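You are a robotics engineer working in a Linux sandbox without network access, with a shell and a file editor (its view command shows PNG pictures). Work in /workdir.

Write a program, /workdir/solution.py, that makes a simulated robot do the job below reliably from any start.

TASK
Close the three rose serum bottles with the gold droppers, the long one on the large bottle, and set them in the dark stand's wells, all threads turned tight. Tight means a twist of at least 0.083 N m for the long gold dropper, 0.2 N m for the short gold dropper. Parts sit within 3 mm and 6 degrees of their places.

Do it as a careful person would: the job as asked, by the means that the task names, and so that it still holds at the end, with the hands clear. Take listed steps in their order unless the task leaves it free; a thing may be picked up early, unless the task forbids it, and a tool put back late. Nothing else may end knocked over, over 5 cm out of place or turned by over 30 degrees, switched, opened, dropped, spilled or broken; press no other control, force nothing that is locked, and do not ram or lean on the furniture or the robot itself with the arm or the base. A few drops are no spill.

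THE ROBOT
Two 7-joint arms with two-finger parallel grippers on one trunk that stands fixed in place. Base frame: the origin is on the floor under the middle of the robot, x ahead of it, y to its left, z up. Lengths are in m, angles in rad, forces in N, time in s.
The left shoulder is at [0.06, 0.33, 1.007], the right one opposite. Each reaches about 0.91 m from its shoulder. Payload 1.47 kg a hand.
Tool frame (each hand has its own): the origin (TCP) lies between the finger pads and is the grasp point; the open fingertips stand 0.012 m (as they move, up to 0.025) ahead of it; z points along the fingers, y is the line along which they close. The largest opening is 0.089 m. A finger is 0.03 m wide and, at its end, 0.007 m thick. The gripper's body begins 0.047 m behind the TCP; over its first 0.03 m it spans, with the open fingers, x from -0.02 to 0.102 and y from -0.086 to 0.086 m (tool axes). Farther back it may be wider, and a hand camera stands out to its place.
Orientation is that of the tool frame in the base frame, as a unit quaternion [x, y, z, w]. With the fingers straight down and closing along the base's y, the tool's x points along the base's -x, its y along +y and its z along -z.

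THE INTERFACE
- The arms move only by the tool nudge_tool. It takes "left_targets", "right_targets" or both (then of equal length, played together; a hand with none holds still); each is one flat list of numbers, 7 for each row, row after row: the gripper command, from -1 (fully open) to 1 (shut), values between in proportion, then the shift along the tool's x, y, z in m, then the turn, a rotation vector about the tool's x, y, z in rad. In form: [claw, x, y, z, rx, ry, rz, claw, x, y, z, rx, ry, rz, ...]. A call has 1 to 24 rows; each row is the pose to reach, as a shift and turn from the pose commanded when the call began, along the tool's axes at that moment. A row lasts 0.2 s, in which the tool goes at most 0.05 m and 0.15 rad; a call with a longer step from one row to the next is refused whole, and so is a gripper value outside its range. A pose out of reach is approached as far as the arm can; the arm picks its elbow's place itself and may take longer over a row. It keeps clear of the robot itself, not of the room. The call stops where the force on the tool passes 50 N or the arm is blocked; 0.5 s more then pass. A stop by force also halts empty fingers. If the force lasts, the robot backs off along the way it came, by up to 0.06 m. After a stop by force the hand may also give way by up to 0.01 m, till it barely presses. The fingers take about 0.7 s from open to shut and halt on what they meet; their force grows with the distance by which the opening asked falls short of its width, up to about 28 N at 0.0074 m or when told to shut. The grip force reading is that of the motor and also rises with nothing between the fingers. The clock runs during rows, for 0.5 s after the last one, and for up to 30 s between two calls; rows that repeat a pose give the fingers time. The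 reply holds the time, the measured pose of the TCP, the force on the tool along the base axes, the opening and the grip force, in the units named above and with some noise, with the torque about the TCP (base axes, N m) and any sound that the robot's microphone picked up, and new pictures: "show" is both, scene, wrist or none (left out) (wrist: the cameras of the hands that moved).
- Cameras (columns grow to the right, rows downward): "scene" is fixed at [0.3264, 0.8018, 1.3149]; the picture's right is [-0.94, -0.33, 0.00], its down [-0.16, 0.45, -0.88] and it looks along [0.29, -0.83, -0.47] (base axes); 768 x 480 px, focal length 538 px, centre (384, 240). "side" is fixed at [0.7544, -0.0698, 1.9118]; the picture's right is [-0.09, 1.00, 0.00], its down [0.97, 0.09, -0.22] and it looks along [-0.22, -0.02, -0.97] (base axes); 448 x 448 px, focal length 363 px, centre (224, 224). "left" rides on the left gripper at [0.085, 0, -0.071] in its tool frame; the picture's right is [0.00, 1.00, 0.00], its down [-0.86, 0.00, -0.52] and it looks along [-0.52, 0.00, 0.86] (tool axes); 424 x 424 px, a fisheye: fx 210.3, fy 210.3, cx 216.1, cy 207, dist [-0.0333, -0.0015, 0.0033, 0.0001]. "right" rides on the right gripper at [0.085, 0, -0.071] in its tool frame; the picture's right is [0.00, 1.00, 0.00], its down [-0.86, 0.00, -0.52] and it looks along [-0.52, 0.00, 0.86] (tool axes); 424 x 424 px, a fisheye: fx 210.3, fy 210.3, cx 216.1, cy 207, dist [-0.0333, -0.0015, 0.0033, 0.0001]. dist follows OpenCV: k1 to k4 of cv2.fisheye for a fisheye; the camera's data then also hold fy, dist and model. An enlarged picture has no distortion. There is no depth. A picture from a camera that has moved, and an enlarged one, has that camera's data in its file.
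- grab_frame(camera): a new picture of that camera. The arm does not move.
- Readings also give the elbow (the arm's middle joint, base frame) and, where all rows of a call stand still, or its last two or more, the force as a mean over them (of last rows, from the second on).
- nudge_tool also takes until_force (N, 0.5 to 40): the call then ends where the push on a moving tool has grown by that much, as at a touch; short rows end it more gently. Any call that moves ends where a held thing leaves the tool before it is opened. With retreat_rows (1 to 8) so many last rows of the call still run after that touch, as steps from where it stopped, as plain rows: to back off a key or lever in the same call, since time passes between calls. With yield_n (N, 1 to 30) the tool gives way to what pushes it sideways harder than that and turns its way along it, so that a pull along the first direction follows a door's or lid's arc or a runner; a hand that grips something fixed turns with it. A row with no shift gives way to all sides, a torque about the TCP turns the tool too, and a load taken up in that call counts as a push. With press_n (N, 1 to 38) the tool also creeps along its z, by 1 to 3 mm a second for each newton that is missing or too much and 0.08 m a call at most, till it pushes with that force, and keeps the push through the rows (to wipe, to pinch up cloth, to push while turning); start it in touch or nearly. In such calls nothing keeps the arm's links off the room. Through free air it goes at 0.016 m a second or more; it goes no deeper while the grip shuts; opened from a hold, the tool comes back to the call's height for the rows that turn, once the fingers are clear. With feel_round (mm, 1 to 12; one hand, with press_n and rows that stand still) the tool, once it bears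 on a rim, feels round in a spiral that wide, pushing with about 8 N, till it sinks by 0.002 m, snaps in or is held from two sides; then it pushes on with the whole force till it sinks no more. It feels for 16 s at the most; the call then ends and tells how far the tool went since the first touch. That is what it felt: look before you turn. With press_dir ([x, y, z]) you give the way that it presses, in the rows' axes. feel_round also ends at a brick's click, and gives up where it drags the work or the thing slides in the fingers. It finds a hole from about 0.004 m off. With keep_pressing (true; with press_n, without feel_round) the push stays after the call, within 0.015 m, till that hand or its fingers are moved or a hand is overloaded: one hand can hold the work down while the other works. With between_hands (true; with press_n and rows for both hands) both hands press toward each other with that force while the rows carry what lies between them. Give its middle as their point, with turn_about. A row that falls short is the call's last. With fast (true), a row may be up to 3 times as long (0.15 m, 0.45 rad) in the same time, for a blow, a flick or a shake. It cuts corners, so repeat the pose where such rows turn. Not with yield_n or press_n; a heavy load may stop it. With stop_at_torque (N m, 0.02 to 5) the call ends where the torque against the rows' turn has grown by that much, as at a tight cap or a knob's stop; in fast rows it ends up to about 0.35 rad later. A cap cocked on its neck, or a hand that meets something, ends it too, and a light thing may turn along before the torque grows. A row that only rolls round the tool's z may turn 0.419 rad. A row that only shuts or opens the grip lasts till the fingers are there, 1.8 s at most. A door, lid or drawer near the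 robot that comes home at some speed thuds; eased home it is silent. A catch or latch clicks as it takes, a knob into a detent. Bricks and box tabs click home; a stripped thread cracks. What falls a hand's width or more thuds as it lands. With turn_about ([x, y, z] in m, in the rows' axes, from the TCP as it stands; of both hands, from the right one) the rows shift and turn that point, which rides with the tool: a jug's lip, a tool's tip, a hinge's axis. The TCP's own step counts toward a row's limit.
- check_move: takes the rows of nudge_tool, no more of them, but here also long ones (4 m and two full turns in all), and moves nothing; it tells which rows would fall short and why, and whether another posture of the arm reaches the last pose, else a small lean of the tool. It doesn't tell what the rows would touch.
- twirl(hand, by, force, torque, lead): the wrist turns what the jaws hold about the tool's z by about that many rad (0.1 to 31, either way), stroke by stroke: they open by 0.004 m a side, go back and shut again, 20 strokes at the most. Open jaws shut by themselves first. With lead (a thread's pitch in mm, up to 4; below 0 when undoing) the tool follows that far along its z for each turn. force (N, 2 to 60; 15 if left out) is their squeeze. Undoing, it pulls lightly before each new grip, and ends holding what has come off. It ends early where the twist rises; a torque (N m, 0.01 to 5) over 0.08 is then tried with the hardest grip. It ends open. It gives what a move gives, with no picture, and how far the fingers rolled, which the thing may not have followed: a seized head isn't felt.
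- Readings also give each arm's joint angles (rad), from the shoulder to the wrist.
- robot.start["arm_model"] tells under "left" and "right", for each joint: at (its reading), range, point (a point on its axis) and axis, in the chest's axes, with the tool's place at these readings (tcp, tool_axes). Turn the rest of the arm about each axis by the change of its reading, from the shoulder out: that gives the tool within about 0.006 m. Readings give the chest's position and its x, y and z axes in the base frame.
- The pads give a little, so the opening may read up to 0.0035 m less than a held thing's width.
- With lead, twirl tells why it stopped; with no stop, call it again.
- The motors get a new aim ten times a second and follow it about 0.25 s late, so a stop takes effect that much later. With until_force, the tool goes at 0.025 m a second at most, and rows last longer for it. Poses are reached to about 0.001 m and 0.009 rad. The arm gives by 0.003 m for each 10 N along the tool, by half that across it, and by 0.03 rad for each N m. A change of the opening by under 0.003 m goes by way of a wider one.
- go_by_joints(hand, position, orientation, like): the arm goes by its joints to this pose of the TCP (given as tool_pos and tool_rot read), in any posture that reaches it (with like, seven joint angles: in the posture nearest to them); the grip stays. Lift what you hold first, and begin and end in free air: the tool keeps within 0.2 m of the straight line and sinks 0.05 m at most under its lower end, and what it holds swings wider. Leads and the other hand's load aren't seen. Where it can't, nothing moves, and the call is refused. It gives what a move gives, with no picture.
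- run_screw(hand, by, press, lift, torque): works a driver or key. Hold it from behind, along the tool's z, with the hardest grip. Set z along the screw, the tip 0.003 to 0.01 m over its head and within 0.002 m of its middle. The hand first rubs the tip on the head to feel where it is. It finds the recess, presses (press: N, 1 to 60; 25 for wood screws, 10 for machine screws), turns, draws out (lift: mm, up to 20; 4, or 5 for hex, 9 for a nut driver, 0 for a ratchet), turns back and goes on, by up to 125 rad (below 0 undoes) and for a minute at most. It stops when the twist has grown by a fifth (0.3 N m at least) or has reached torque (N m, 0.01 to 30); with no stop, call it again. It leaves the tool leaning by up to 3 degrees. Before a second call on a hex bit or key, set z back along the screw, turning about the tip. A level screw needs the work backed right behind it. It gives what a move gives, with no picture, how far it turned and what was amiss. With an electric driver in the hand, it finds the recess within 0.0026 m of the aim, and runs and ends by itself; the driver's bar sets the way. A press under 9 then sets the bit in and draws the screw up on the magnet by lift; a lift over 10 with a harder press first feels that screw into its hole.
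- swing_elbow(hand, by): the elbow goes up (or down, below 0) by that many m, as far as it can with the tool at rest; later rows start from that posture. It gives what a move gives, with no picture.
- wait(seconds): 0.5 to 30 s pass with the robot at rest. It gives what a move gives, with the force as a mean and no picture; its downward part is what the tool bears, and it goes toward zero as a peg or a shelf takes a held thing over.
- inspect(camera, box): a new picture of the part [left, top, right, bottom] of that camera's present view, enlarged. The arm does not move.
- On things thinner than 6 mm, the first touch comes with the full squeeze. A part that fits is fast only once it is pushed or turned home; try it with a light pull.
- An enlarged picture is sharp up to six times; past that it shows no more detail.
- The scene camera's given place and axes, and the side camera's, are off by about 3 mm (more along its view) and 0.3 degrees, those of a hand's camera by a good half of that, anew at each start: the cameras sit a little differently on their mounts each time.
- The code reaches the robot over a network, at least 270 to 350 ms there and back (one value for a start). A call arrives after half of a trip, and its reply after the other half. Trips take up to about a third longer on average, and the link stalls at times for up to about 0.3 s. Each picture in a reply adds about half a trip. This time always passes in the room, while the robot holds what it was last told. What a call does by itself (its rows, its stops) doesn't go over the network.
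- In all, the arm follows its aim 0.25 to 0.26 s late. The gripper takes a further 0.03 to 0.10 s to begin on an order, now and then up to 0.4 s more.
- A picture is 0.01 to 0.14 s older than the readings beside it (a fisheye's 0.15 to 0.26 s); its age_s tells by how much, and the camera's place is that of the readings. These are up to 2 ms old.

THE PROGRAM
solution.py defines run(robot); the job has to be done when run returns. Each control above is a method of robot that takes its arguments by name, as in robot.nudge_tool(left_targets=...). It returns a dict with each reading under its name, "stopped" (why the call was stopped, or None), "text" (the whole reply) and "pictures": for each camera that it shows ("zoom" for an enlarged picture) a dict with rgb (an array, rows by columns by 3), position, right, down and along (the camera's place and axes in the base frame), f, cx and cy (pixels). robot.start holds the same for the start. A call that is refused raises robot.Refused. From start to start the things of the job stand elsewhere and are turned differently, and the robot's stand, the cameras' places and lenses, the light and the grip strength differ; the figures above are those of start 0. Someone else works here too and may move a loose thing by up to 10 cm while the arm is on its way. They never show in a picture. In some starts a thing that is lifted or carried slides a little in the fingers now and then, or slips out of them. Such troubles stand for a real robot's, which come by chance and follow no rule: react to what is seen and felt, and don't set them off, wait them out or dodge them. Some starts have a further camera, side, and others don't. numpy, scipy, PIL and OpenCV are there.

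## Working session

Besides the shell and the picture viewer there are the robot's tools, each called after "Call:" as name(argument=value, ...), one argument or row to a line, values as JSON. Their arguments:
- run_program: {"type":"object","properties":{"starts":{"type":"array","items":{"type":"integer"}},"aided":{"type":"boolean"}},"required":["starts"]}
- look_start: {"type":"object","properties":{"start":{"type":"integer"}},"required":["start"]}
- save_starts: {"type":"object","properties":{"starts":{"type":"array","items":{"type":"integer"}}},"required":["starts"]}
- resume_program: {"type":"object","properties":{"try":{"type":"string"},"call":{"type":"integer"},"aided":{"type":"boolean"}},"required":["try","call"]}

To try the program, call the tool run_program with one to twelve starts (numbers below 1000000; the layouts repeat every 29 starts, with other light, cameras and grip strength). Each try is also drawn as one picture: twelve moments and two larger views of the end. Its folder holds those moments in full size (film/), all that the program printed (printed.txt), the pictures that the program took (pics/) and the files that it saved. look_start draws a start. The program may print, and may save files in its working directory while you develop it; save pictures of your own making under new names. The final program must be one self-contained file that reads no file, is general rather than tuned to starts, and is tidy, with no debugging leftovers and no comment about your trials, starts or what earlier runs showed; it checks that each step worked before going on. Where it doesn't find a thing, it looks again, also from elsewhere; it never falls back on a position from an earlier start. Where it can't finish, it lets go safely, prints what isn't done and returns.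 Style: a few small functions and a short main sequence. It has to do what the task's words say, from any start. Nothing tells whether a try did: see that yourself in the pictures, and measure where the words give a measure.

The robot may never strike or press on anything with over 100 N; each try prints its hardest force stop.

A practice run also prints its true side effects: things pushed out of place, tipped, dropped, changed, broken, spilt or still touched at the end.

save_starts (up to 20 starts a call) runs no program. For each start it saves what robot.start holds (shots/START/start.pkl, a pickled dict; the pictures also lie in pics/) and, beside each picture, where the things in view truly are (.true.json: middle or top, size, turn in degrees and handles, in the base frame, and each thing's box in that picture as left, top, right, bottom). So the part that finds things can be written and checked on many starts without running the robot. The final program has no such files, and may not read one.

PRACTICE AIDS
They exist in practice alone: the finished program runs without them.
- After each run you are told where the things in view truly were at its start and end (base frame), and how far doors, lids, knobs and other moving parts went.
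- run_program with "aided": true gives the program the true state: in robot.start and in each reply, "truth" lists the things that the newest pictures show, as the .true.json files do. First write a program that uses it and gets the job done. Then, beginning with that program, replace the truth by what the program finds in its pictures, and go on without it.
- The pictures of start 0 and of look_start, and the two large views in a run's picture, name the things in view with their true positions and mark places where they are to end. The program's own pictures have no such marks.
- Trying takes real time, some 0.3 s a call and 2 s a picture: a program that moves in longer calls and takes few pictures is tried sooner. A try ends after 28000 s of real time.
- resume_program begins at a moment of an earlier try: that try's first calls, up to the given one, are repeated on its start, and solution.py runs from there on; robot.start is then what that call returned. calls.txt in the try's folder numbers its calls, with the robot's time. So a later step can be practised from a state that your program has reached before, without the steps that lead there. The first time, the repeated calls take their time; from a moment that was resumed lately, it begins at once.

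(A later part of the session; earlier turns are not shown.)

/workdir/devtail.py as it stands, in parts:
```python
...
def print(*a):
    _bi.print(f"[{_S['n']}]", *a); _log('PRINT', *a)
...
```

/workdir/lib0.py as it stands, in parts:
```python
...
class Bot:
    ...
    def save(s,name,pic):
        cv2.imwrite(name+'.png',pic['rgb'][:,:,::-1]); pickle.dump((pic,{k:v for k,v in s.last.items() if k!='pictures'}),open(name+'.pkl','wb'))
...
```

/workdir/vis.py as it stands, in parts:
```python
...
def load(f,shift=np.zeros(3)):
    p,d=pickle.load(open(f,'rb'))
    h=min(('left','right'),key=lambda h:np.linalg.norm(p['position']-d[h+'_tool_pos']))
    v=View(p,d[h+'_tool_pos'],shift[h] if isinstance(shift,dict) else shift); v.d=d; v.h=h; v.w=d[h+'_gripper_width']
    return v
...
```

View /tmp/lab0.png

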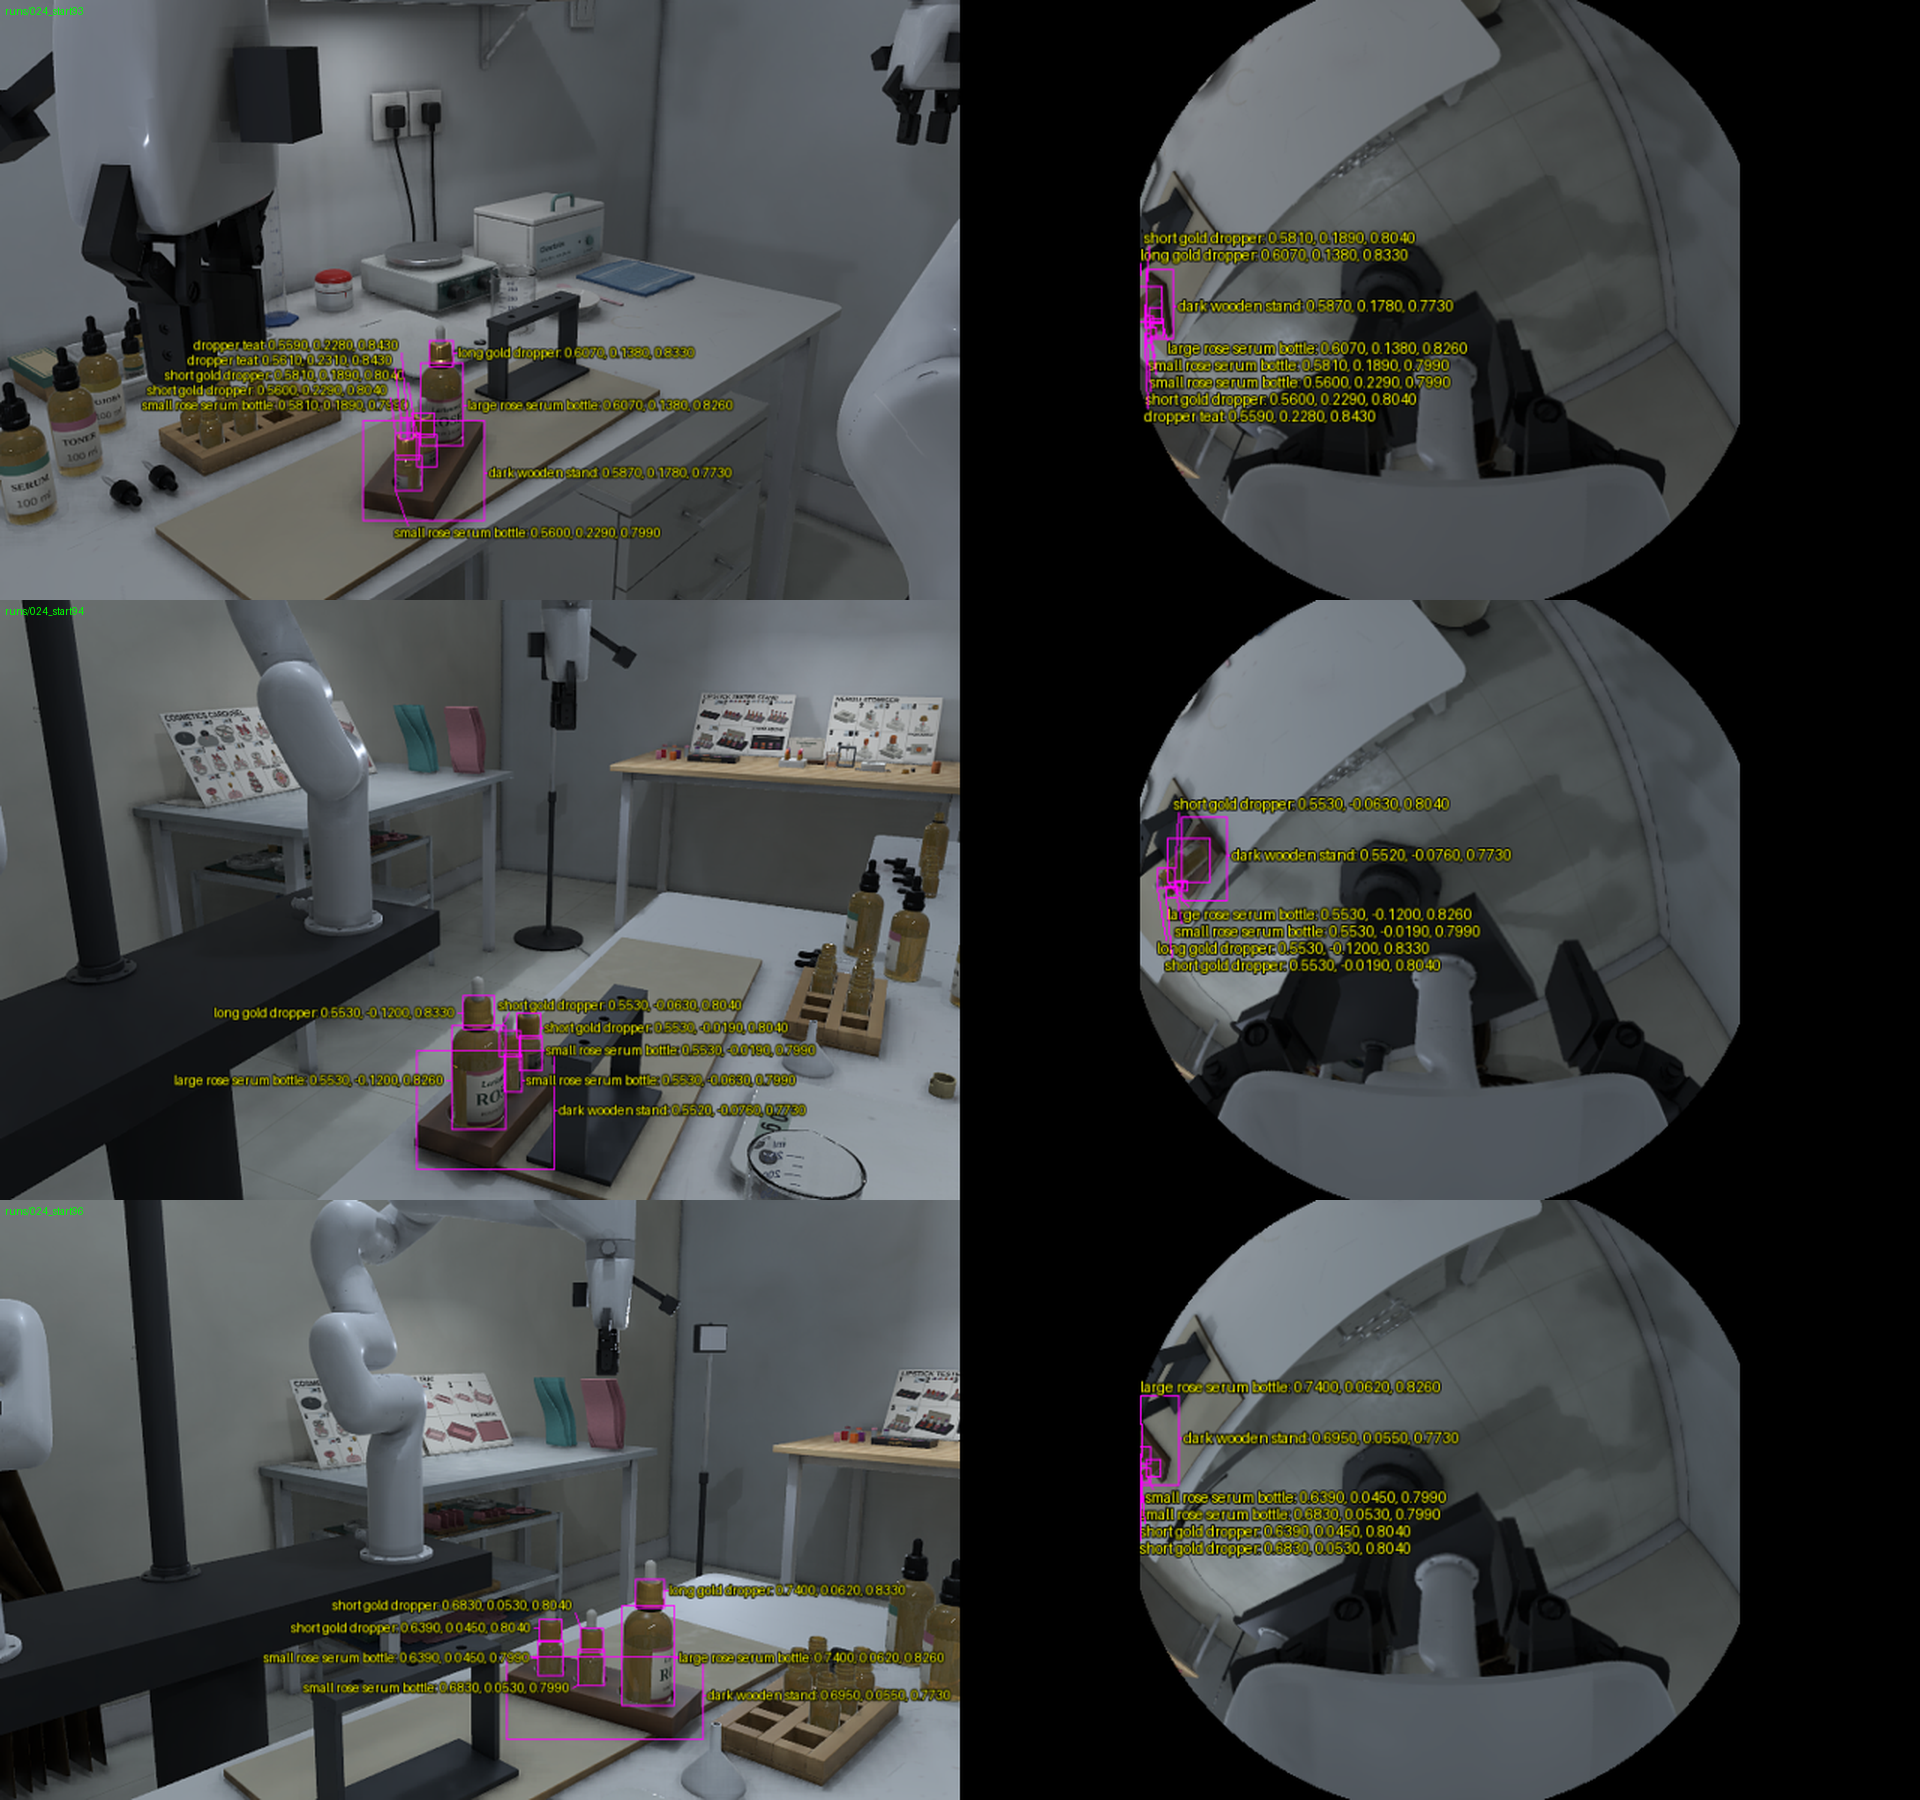

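View /tmp/lab1.png

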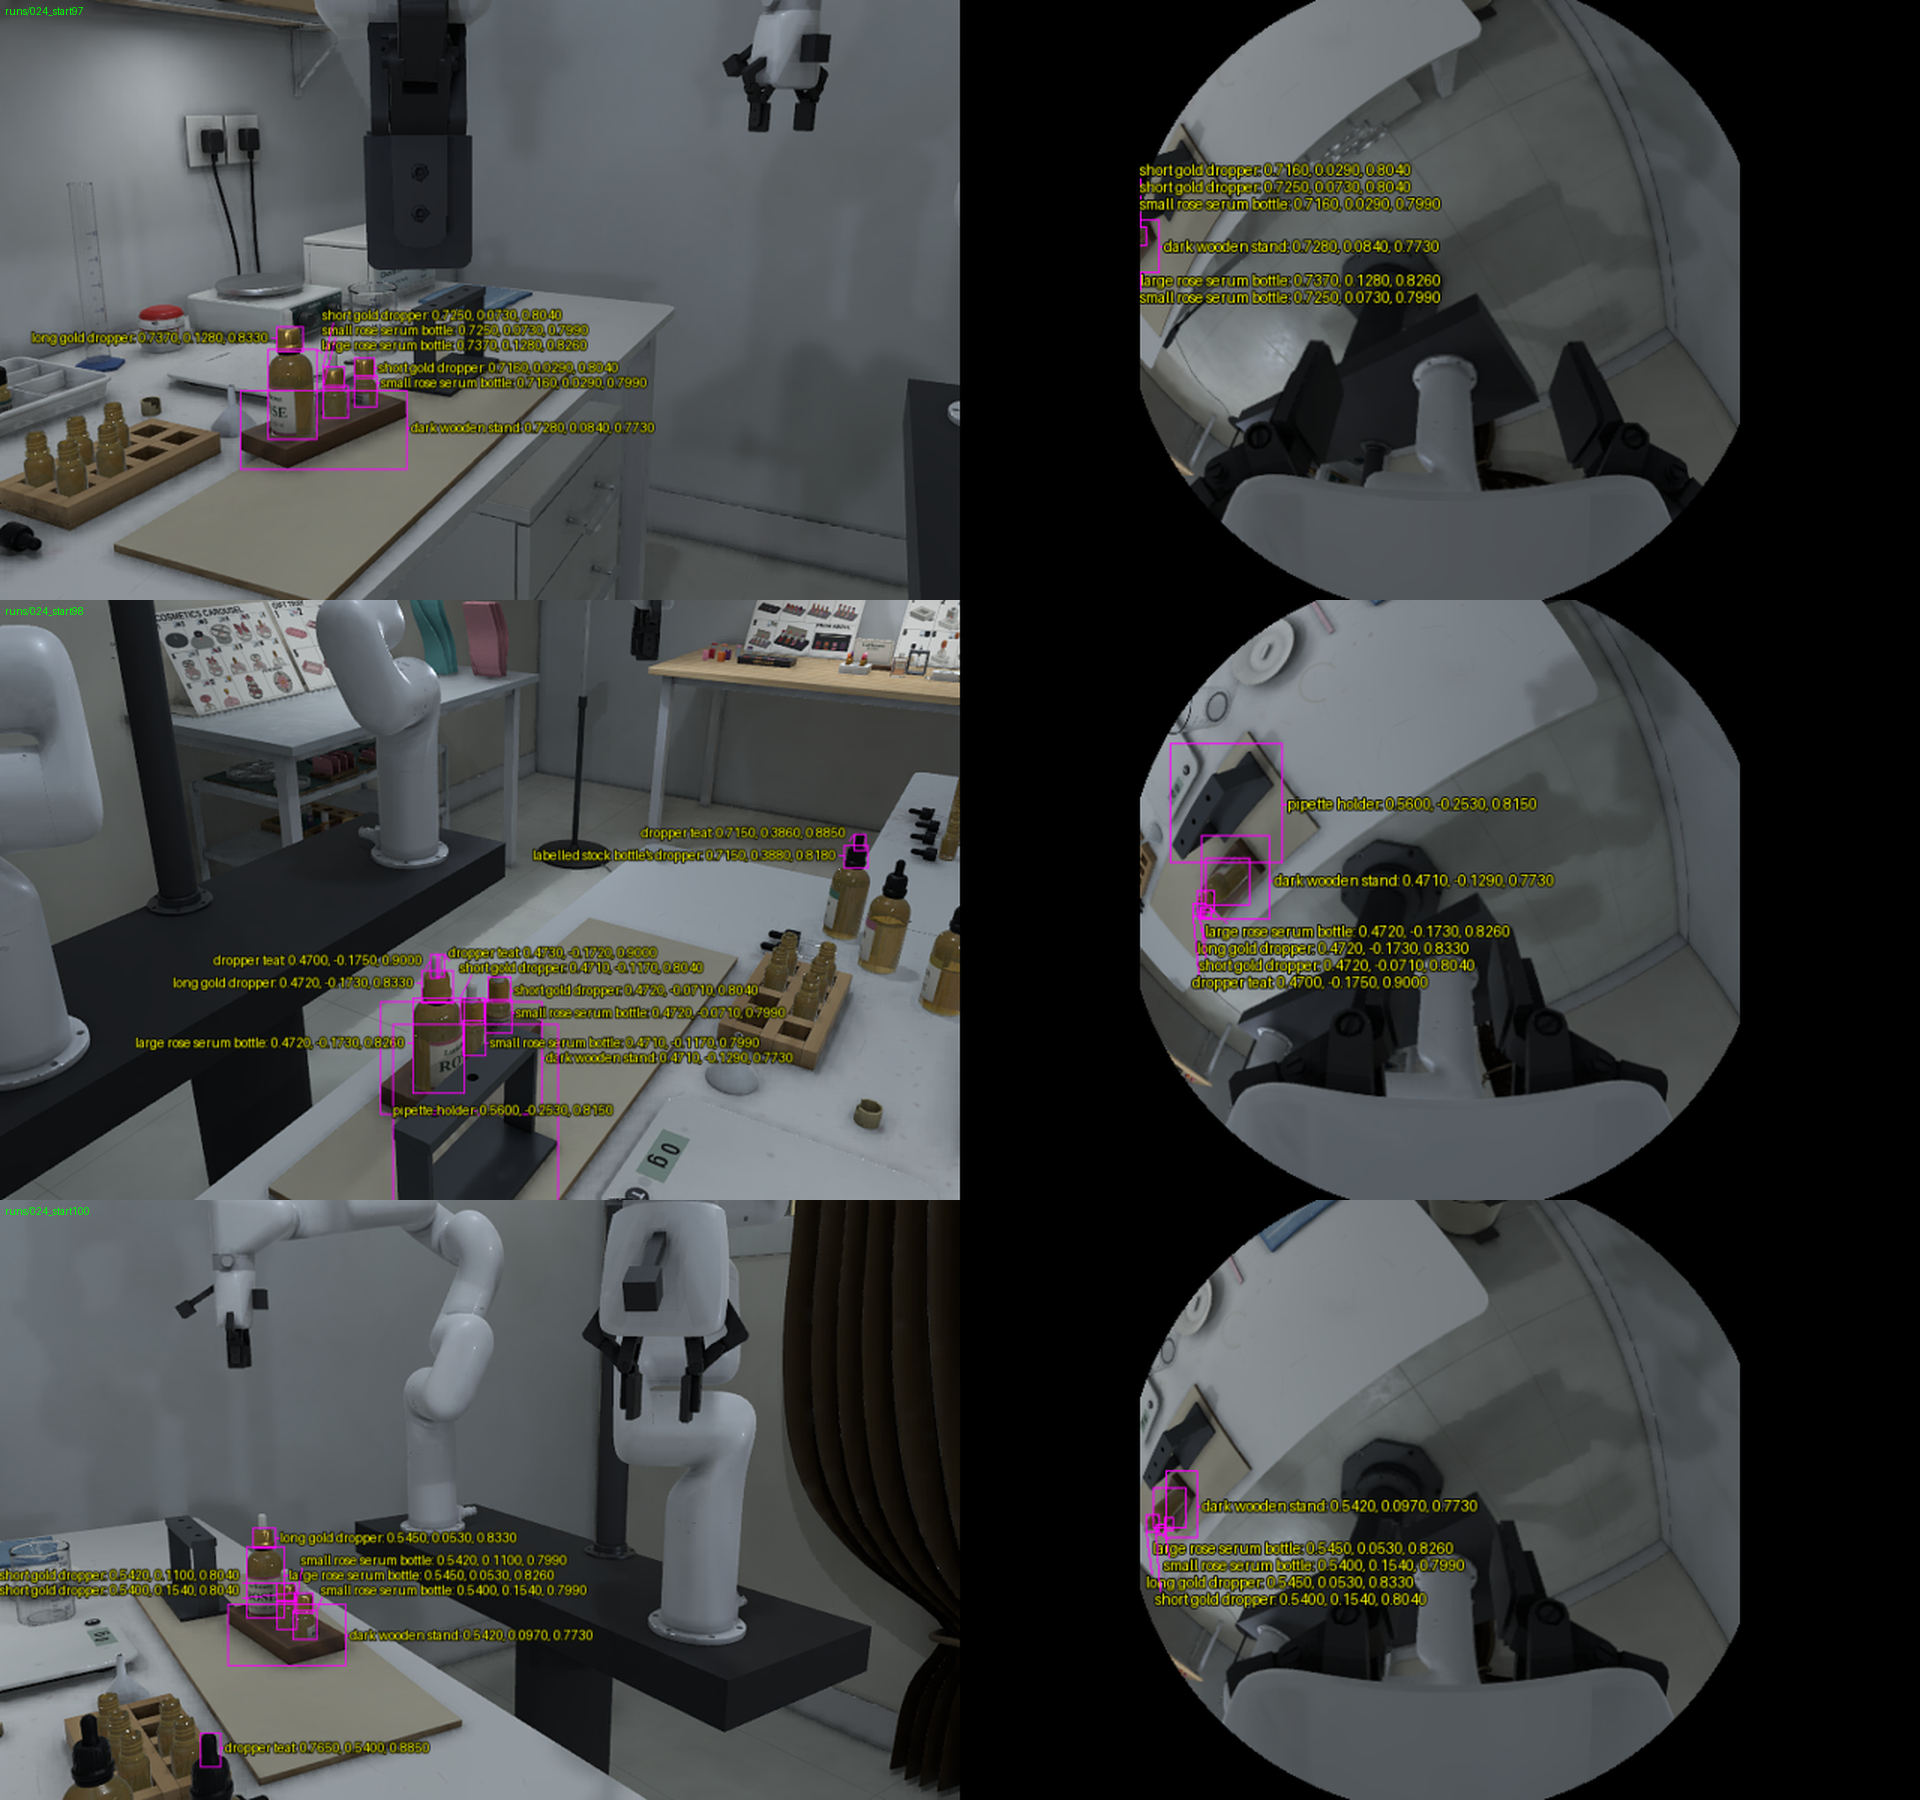

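View /tmp/lab2.png

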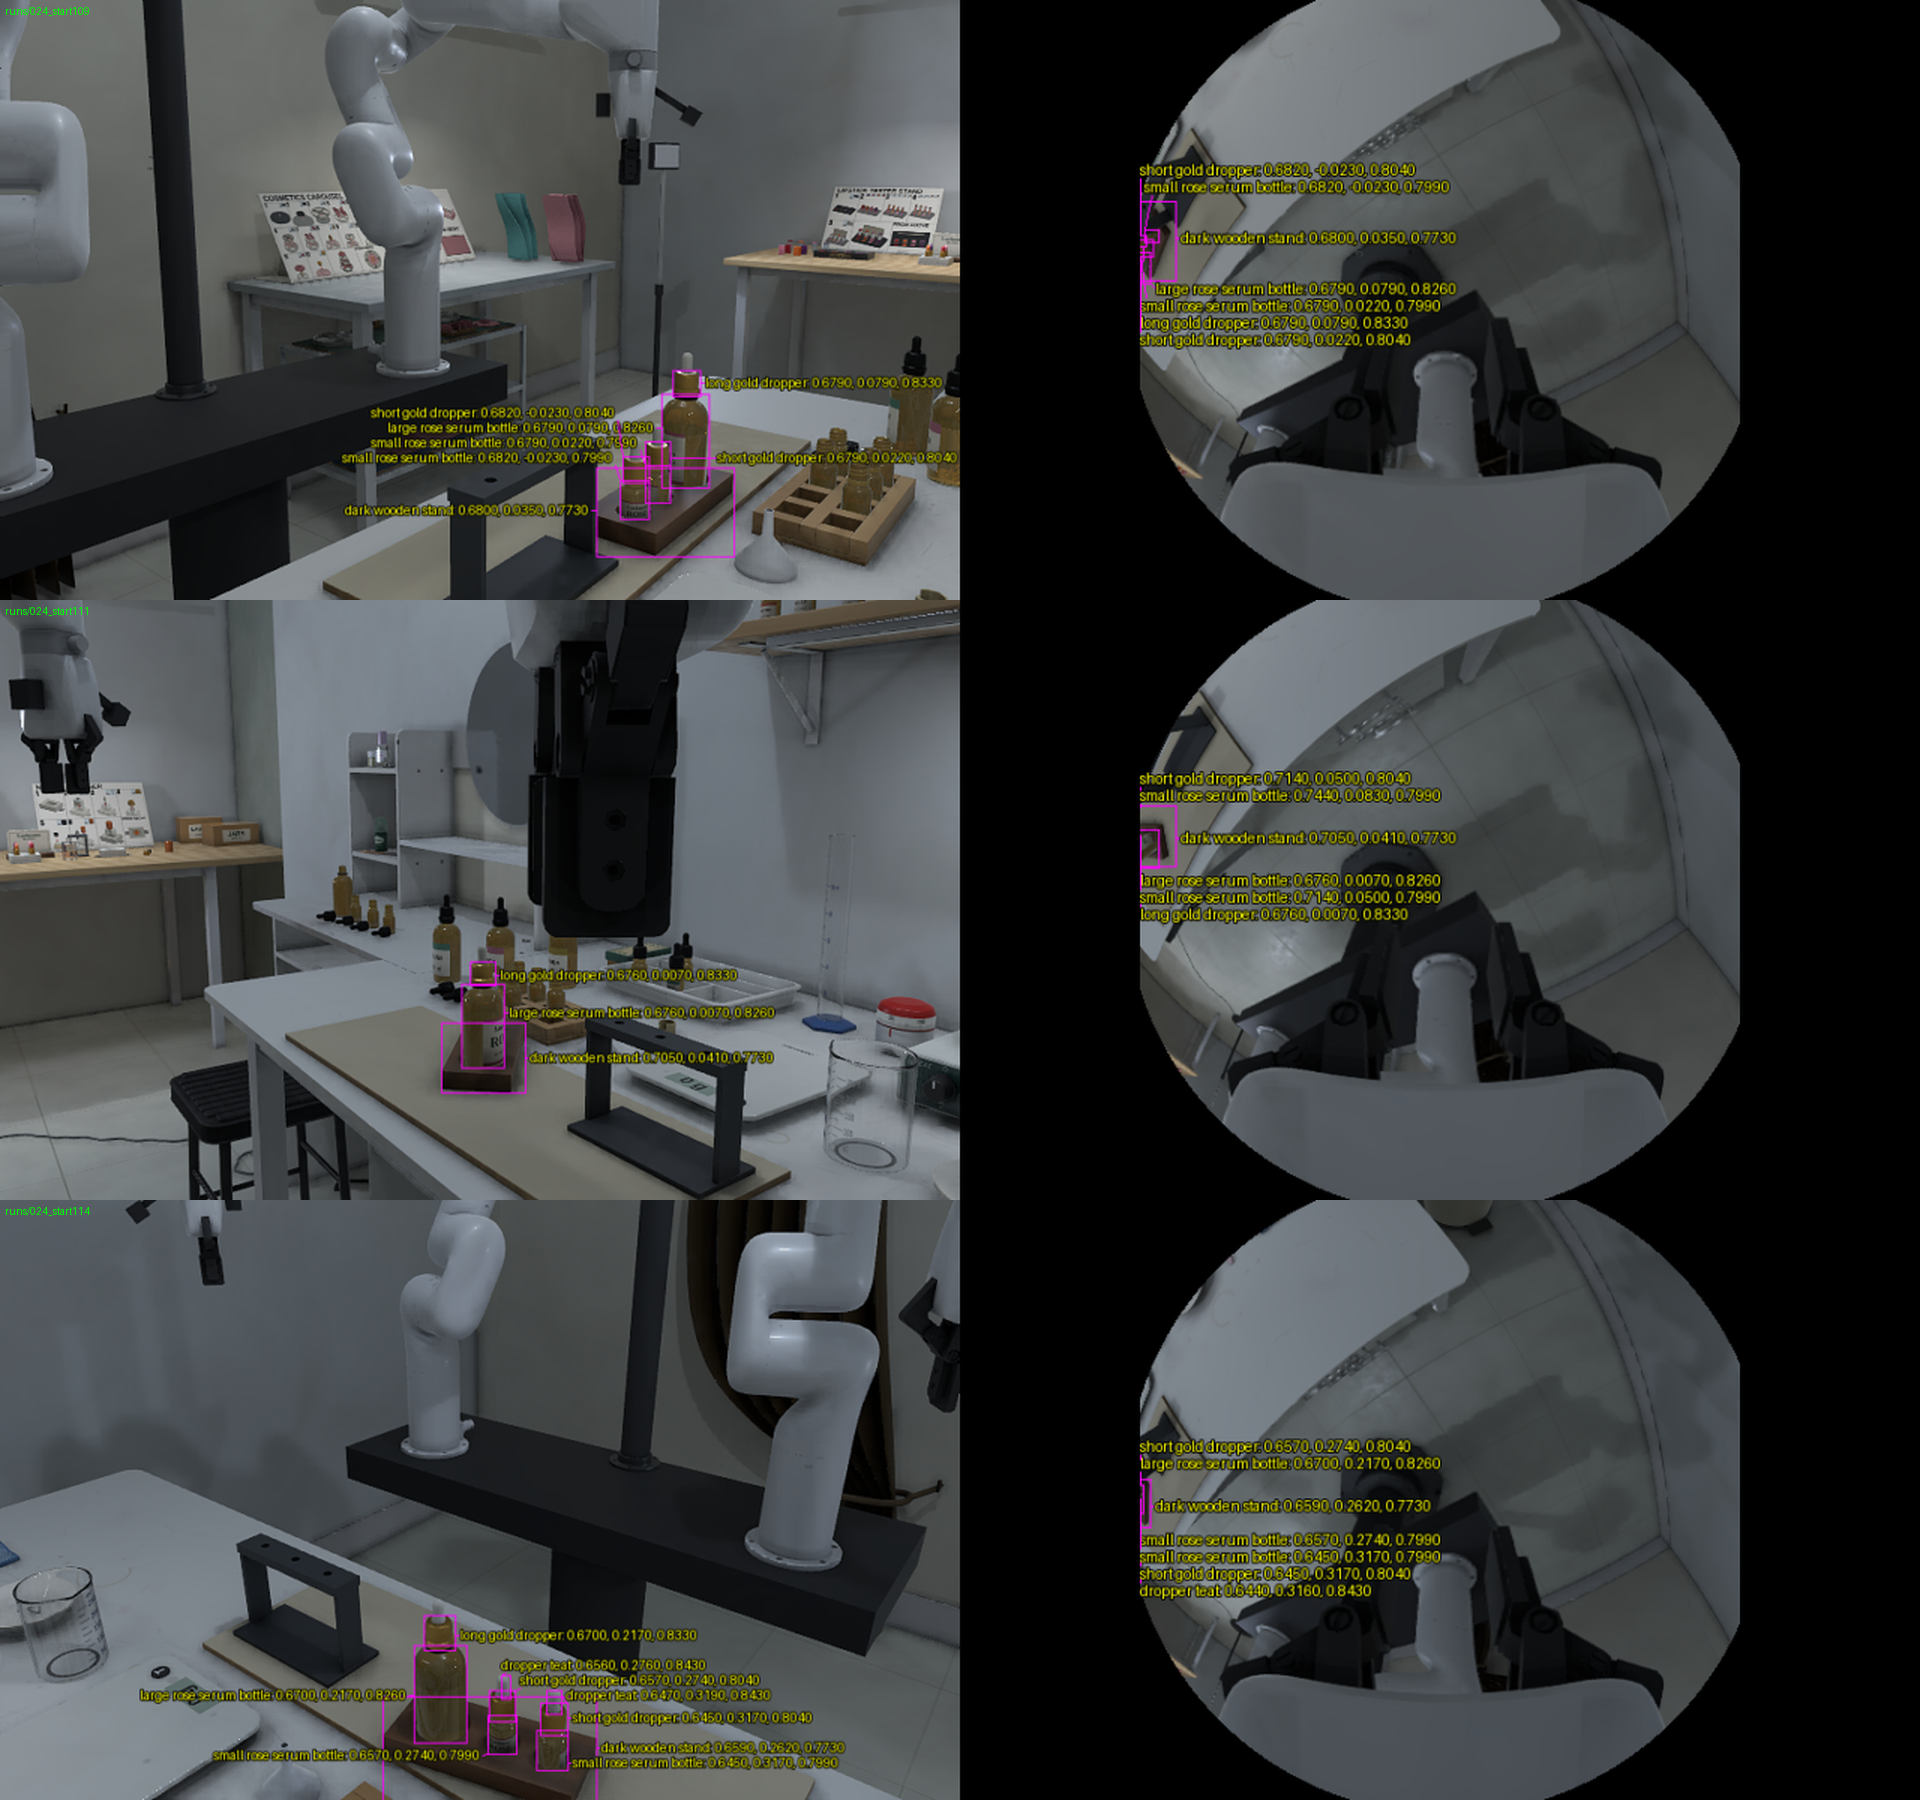

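View /tmp/lab3.png

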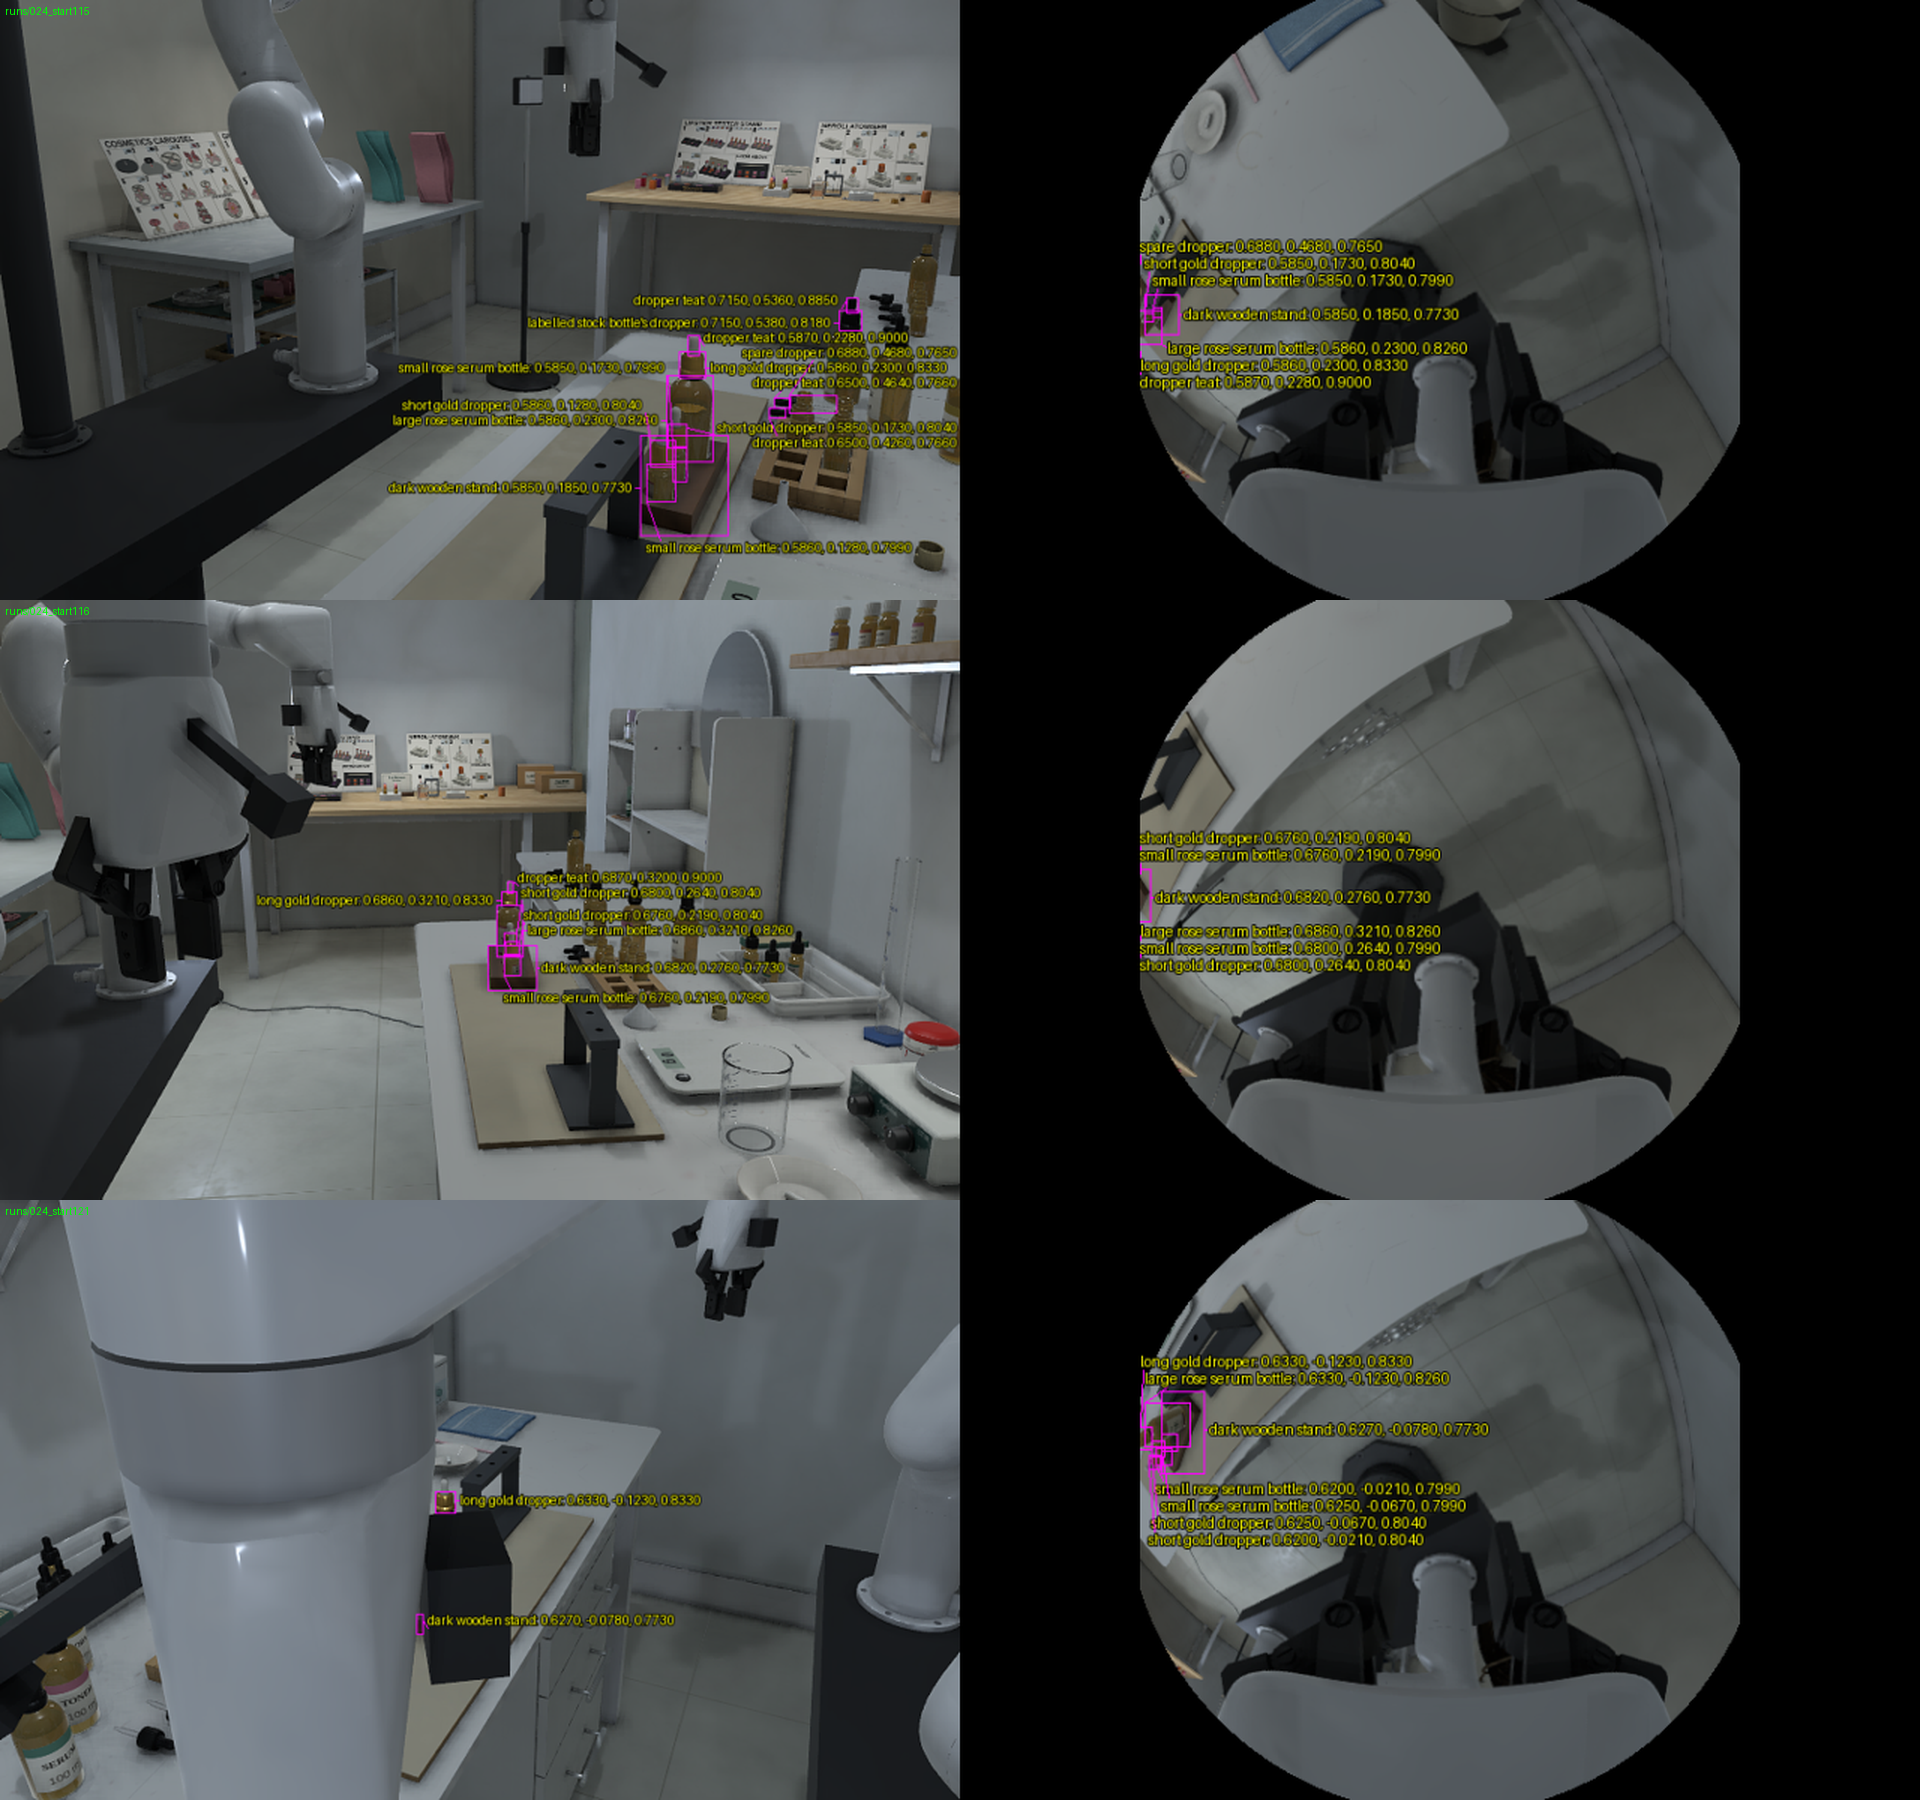

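```bash
cd /workdir && cat > /tmp/o24.py <<'E'
import json,glob,numpy as np
E={93:((.587,.178),(.607,.138),(.581,.189),(.560,.229)),
94:((.552,-.076),(.553,-.120),(.553,-.063),(.553,-.019)),
96:((.695,.055),(.740,.062),(.683,.053),(.639,.045)),
97:((.728,.084),(.737,.128),(.725,.073),(.716,.029)),
98:((.471,-.129),(.472,-.173),(.471,-.117),(.472,-.071)),
100:((.542,.097),(.545,.053),(.542,.110),(.540,.154)),
109:((.680,.035),(.679,.079),(.679,.022),(.682,-.023)),
111:((.705,.041),(.676,.007),(.714,.050),(.744,.083)),
114:((.659,.262),(.670,.217),(.657,.274),(.645,.317)),
115:((.585,.185),(.586,.230),(.585,.173),(.586,.128)),
116:((.682,.276),(.686,.321),(.680,.264),(.676,.219)),
121:((.627,-.078),(.633,-.123),(.625,-.067),(.620,-.021))}
W=np.array([-.045,.012,.057])
def walk(o):
    if isinstance(o,dict):
        if any(isinstance(v,str) and 'dark wooden stand' in v for v in o.values()): yield o
        for k,v in o.items():
            if 'dark wooden stand' in k: yield v
            yield from walk(v)
    elif isinstance(o,list):
        for v in o: yield from walk(v)
for s,(c,*P) in E.items():
    st=[x for f in glob.glob(f'shots/{s}/pics/*.true.json') for x in walk(json.load(open(f)))][0]
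    c=np.array(c);P=np.array(P); u=(W[:,None]*(P-c)).sum(0); u/=np.linalg.norm(u)
    print(s,{k:v for k,v in st.items() if k not in('box','name','size')},'fit yaw %.1f'%np.degrees(np.arctan2(u[1],u[0])),np.round(1000*np.linalg.norm(P-c-W[:,None]*u,axis=1),1))
E
python3 /tmp/o24.py; ls runs/024_start111/pics/*.png | tail -12
```

```text
93 {'centre': [0.586, 0.179, 0.773], 'yaw': 117.0, 'tilt': 0, 'foot_top_z': [0.763, 0.783]} fit yaw 117.4 [0.7 0.6 0.8]
94 {'centre': [0.551, -0.076, 0.773], 'yaw': 90.0, 'tilt': 0, 'foot_top_z': [0.763, 0.783]} fit yaw 89.7 [1.6 1.4 0.7]
96 {'centre': [0.695, 0.055, 0.773], 'yaw': -171.0, 'tilt': 0, 'foot_top_z': [0.763, 0.783]} fit yaw -170.4 [0.8 0.2 0.5]
97 {'centre': [0.728, 0.084, 0.773], 'yaw': -101.0, 'tilt': 0, 'foot_top_z': [0.763, 0.783]} fit yaw -102.1 [0.4 0.9 0.7]
98 {'centre': [0.471, -0.128, 0.773], 'yaw': 90.0, 'tilt': 0, 'foot_top_z': [0.763, 0.783]} fit yaw 89.9 [1.5 0.  1.3]
100 {'centre': [0.542, 0.097, 0.773], 'yaw': 94.0, 'tilt': 0, 'foot_top_z': [0.763, 0.783]} fit yaw 92.6 [1.3 1.2 0.6]
109 {'centre': [0.679, 0.035, 0.773], 'yaw': -89.0, 'tilt': 0, 'foot_top_z': [0.763, 0.783]} fit yaw -88.5 [1.  1.7 1.1]
111 {'centre': [0.705, 0.042, 0.773], 'yaw': 48.0, 'tilt': 0, 'foot_top_z': [0.763, 0.783]} fit yaw 48.0 [1.3 1.  0.9]
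114 {'centre': [0.657, 0.263, 0.773], 'yaw': 105.0, 'tilt': 0, 'foot_top_z': [0.763, 0.783]} fit yaw 103.9 [1.3 1.  0.4]
115 {'centre': [0.585, 0.185, 0.773], 'yaw': -90.0, 'tilt': 0, 'foot_top_z': [0.763, 0.783]} fit yaw -89.9 [1.1 0.  0.9]
116 {'centre': [0.682, 0.311, 0.773], 'yaw': -95.0, 'tilt': 0, 'foot_top_z': [0.763, 0.783]} fit yaw -95.8 [0.6 0.8 0.4]
121 {'centre': [0.628, -0.079, 0.773], 'yaw': 99.0, 'tilt': 0, 'foot_top_z': [0.763, 0.783]} fit yaw 97.3 [0.5 1.  0.5]
runs/024_start111/pics/486_zoom.png
runs/024_start111/pics/496_zoom.png
runs/024_start111/pics/498_zoom.png
runs/024_start111/pics/503_zoom.png
runs/024_start111/pics/512_zoom.png
runs/024_start111/pics/514_zoom.png
runs/024_start111/pics/516_zoom.png
runs/024_start111/pics/518_zoom.png
runs/024_start111/pics/520_zoom.png
runs/024_start111/pics/523_zoom.png
runs/024_start111/pics/525_zoom.png
runs/024_start111/pics/527_zoom.png
```

```bash
cd /workdir && python3 -c "
from PIL import Image
import glob
fs=sorted(glob.glob('runs/024_start111/pics/*.png'))[-8:]
M=Image.new('RGB',(1600,800))
for i,f in enumerate(fs): M.paste(Image.open(f).convert('RGB').resize((400,400)),((i%4)*400,(i//4)*400))
M.save('/tmp/e111.png')"; grep -nE 'open\(|np\.load|pickle|truth|imwrite|\.save\(|import ' solution.py; python3 -m py_compile solution.py && echo compiles; tail -45 solution.py
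```

```text
8:import warnings
9:from collections import Counter
10:from contextlib import suppress
11:from dataclasses import dataclass, field, replace
12:from itertools import product
14:import cv2
15:import numpy as np
16:from scipy.ndimage import gaussian_filter, maximum_filter
17:from scipy.spatial.transform import Rotation as Rot
compiles
        stand.pos = plan.goal.pos
        measure(bench, arm, stand)


def fill_wells(bench, arms):
    for _ in range(6):
        if bench.loose():
            measure(bench, nearest_arm(arms, bench.stand), bench.stand)
            steady_stand(bench, arms)
        loose = bench.loose()
        if not loose:
            return
        pairs = [(bottle, well) for kind, well in bench.empty_wells() for bottle in loose if bottle.bare is kind]
        if not any(move_to_one_of(bench, arms, bottle, [well]) for bottle, well in pairs):
            park_one(bench, arms, loose)


def check_result(bench, arms):
    for bottle in bench.bottles:
        measure(bench, nearest_arm(arms, bottle), bottle)
    if bench.unfinished():
        raise Trouble("some of the work is left")


def run(robot):
    warnings.simplefilter("ignore", RuntimeWarning)
    readings, bench = dict(robot.start), Bench()
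    arms = [Arm(robot, side, readings) for side in ("left", "right")]
    for _ in range(ATTEMPTS):
        try:
            if not bench.board:
                calibrate(arms)
            let_go(arms)
            look_round(arms, bench)
            stand_up(bench, arms)
            close_bottles(bench, arms)
            fill_wells(bench, arms)
            check_result(bench, arms)
            break
        except (Trouble, robot.Refused) as trouble:
            print("Trouble:", trouble)
    else:
        print("Not done:", "; ".join(bench.unfinished()))
    with suppress(Trouble, robot.Refused):
        let_go(arms)
```

View /tmp/e111.png

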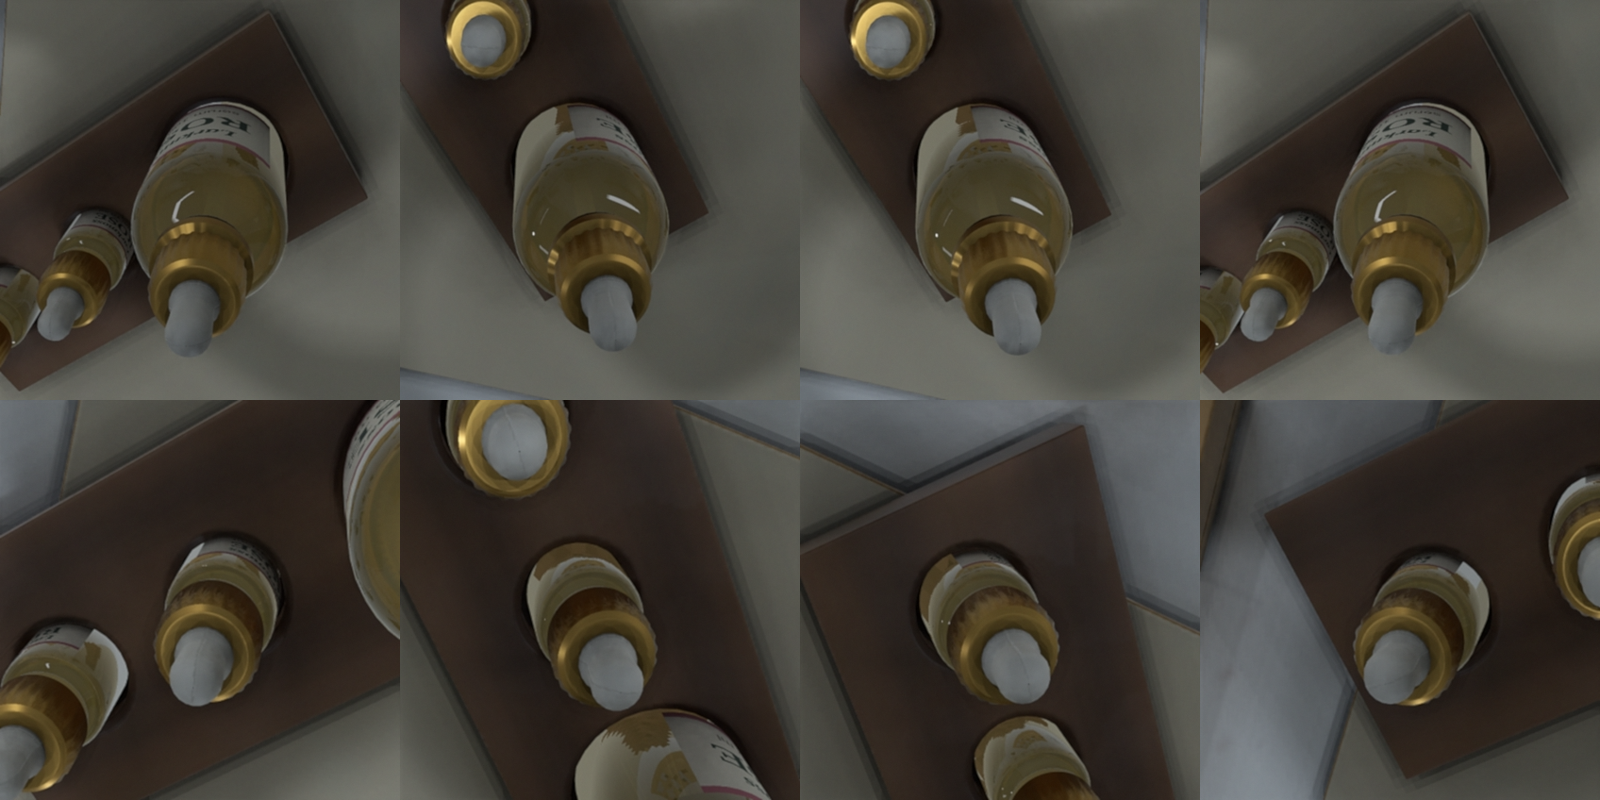

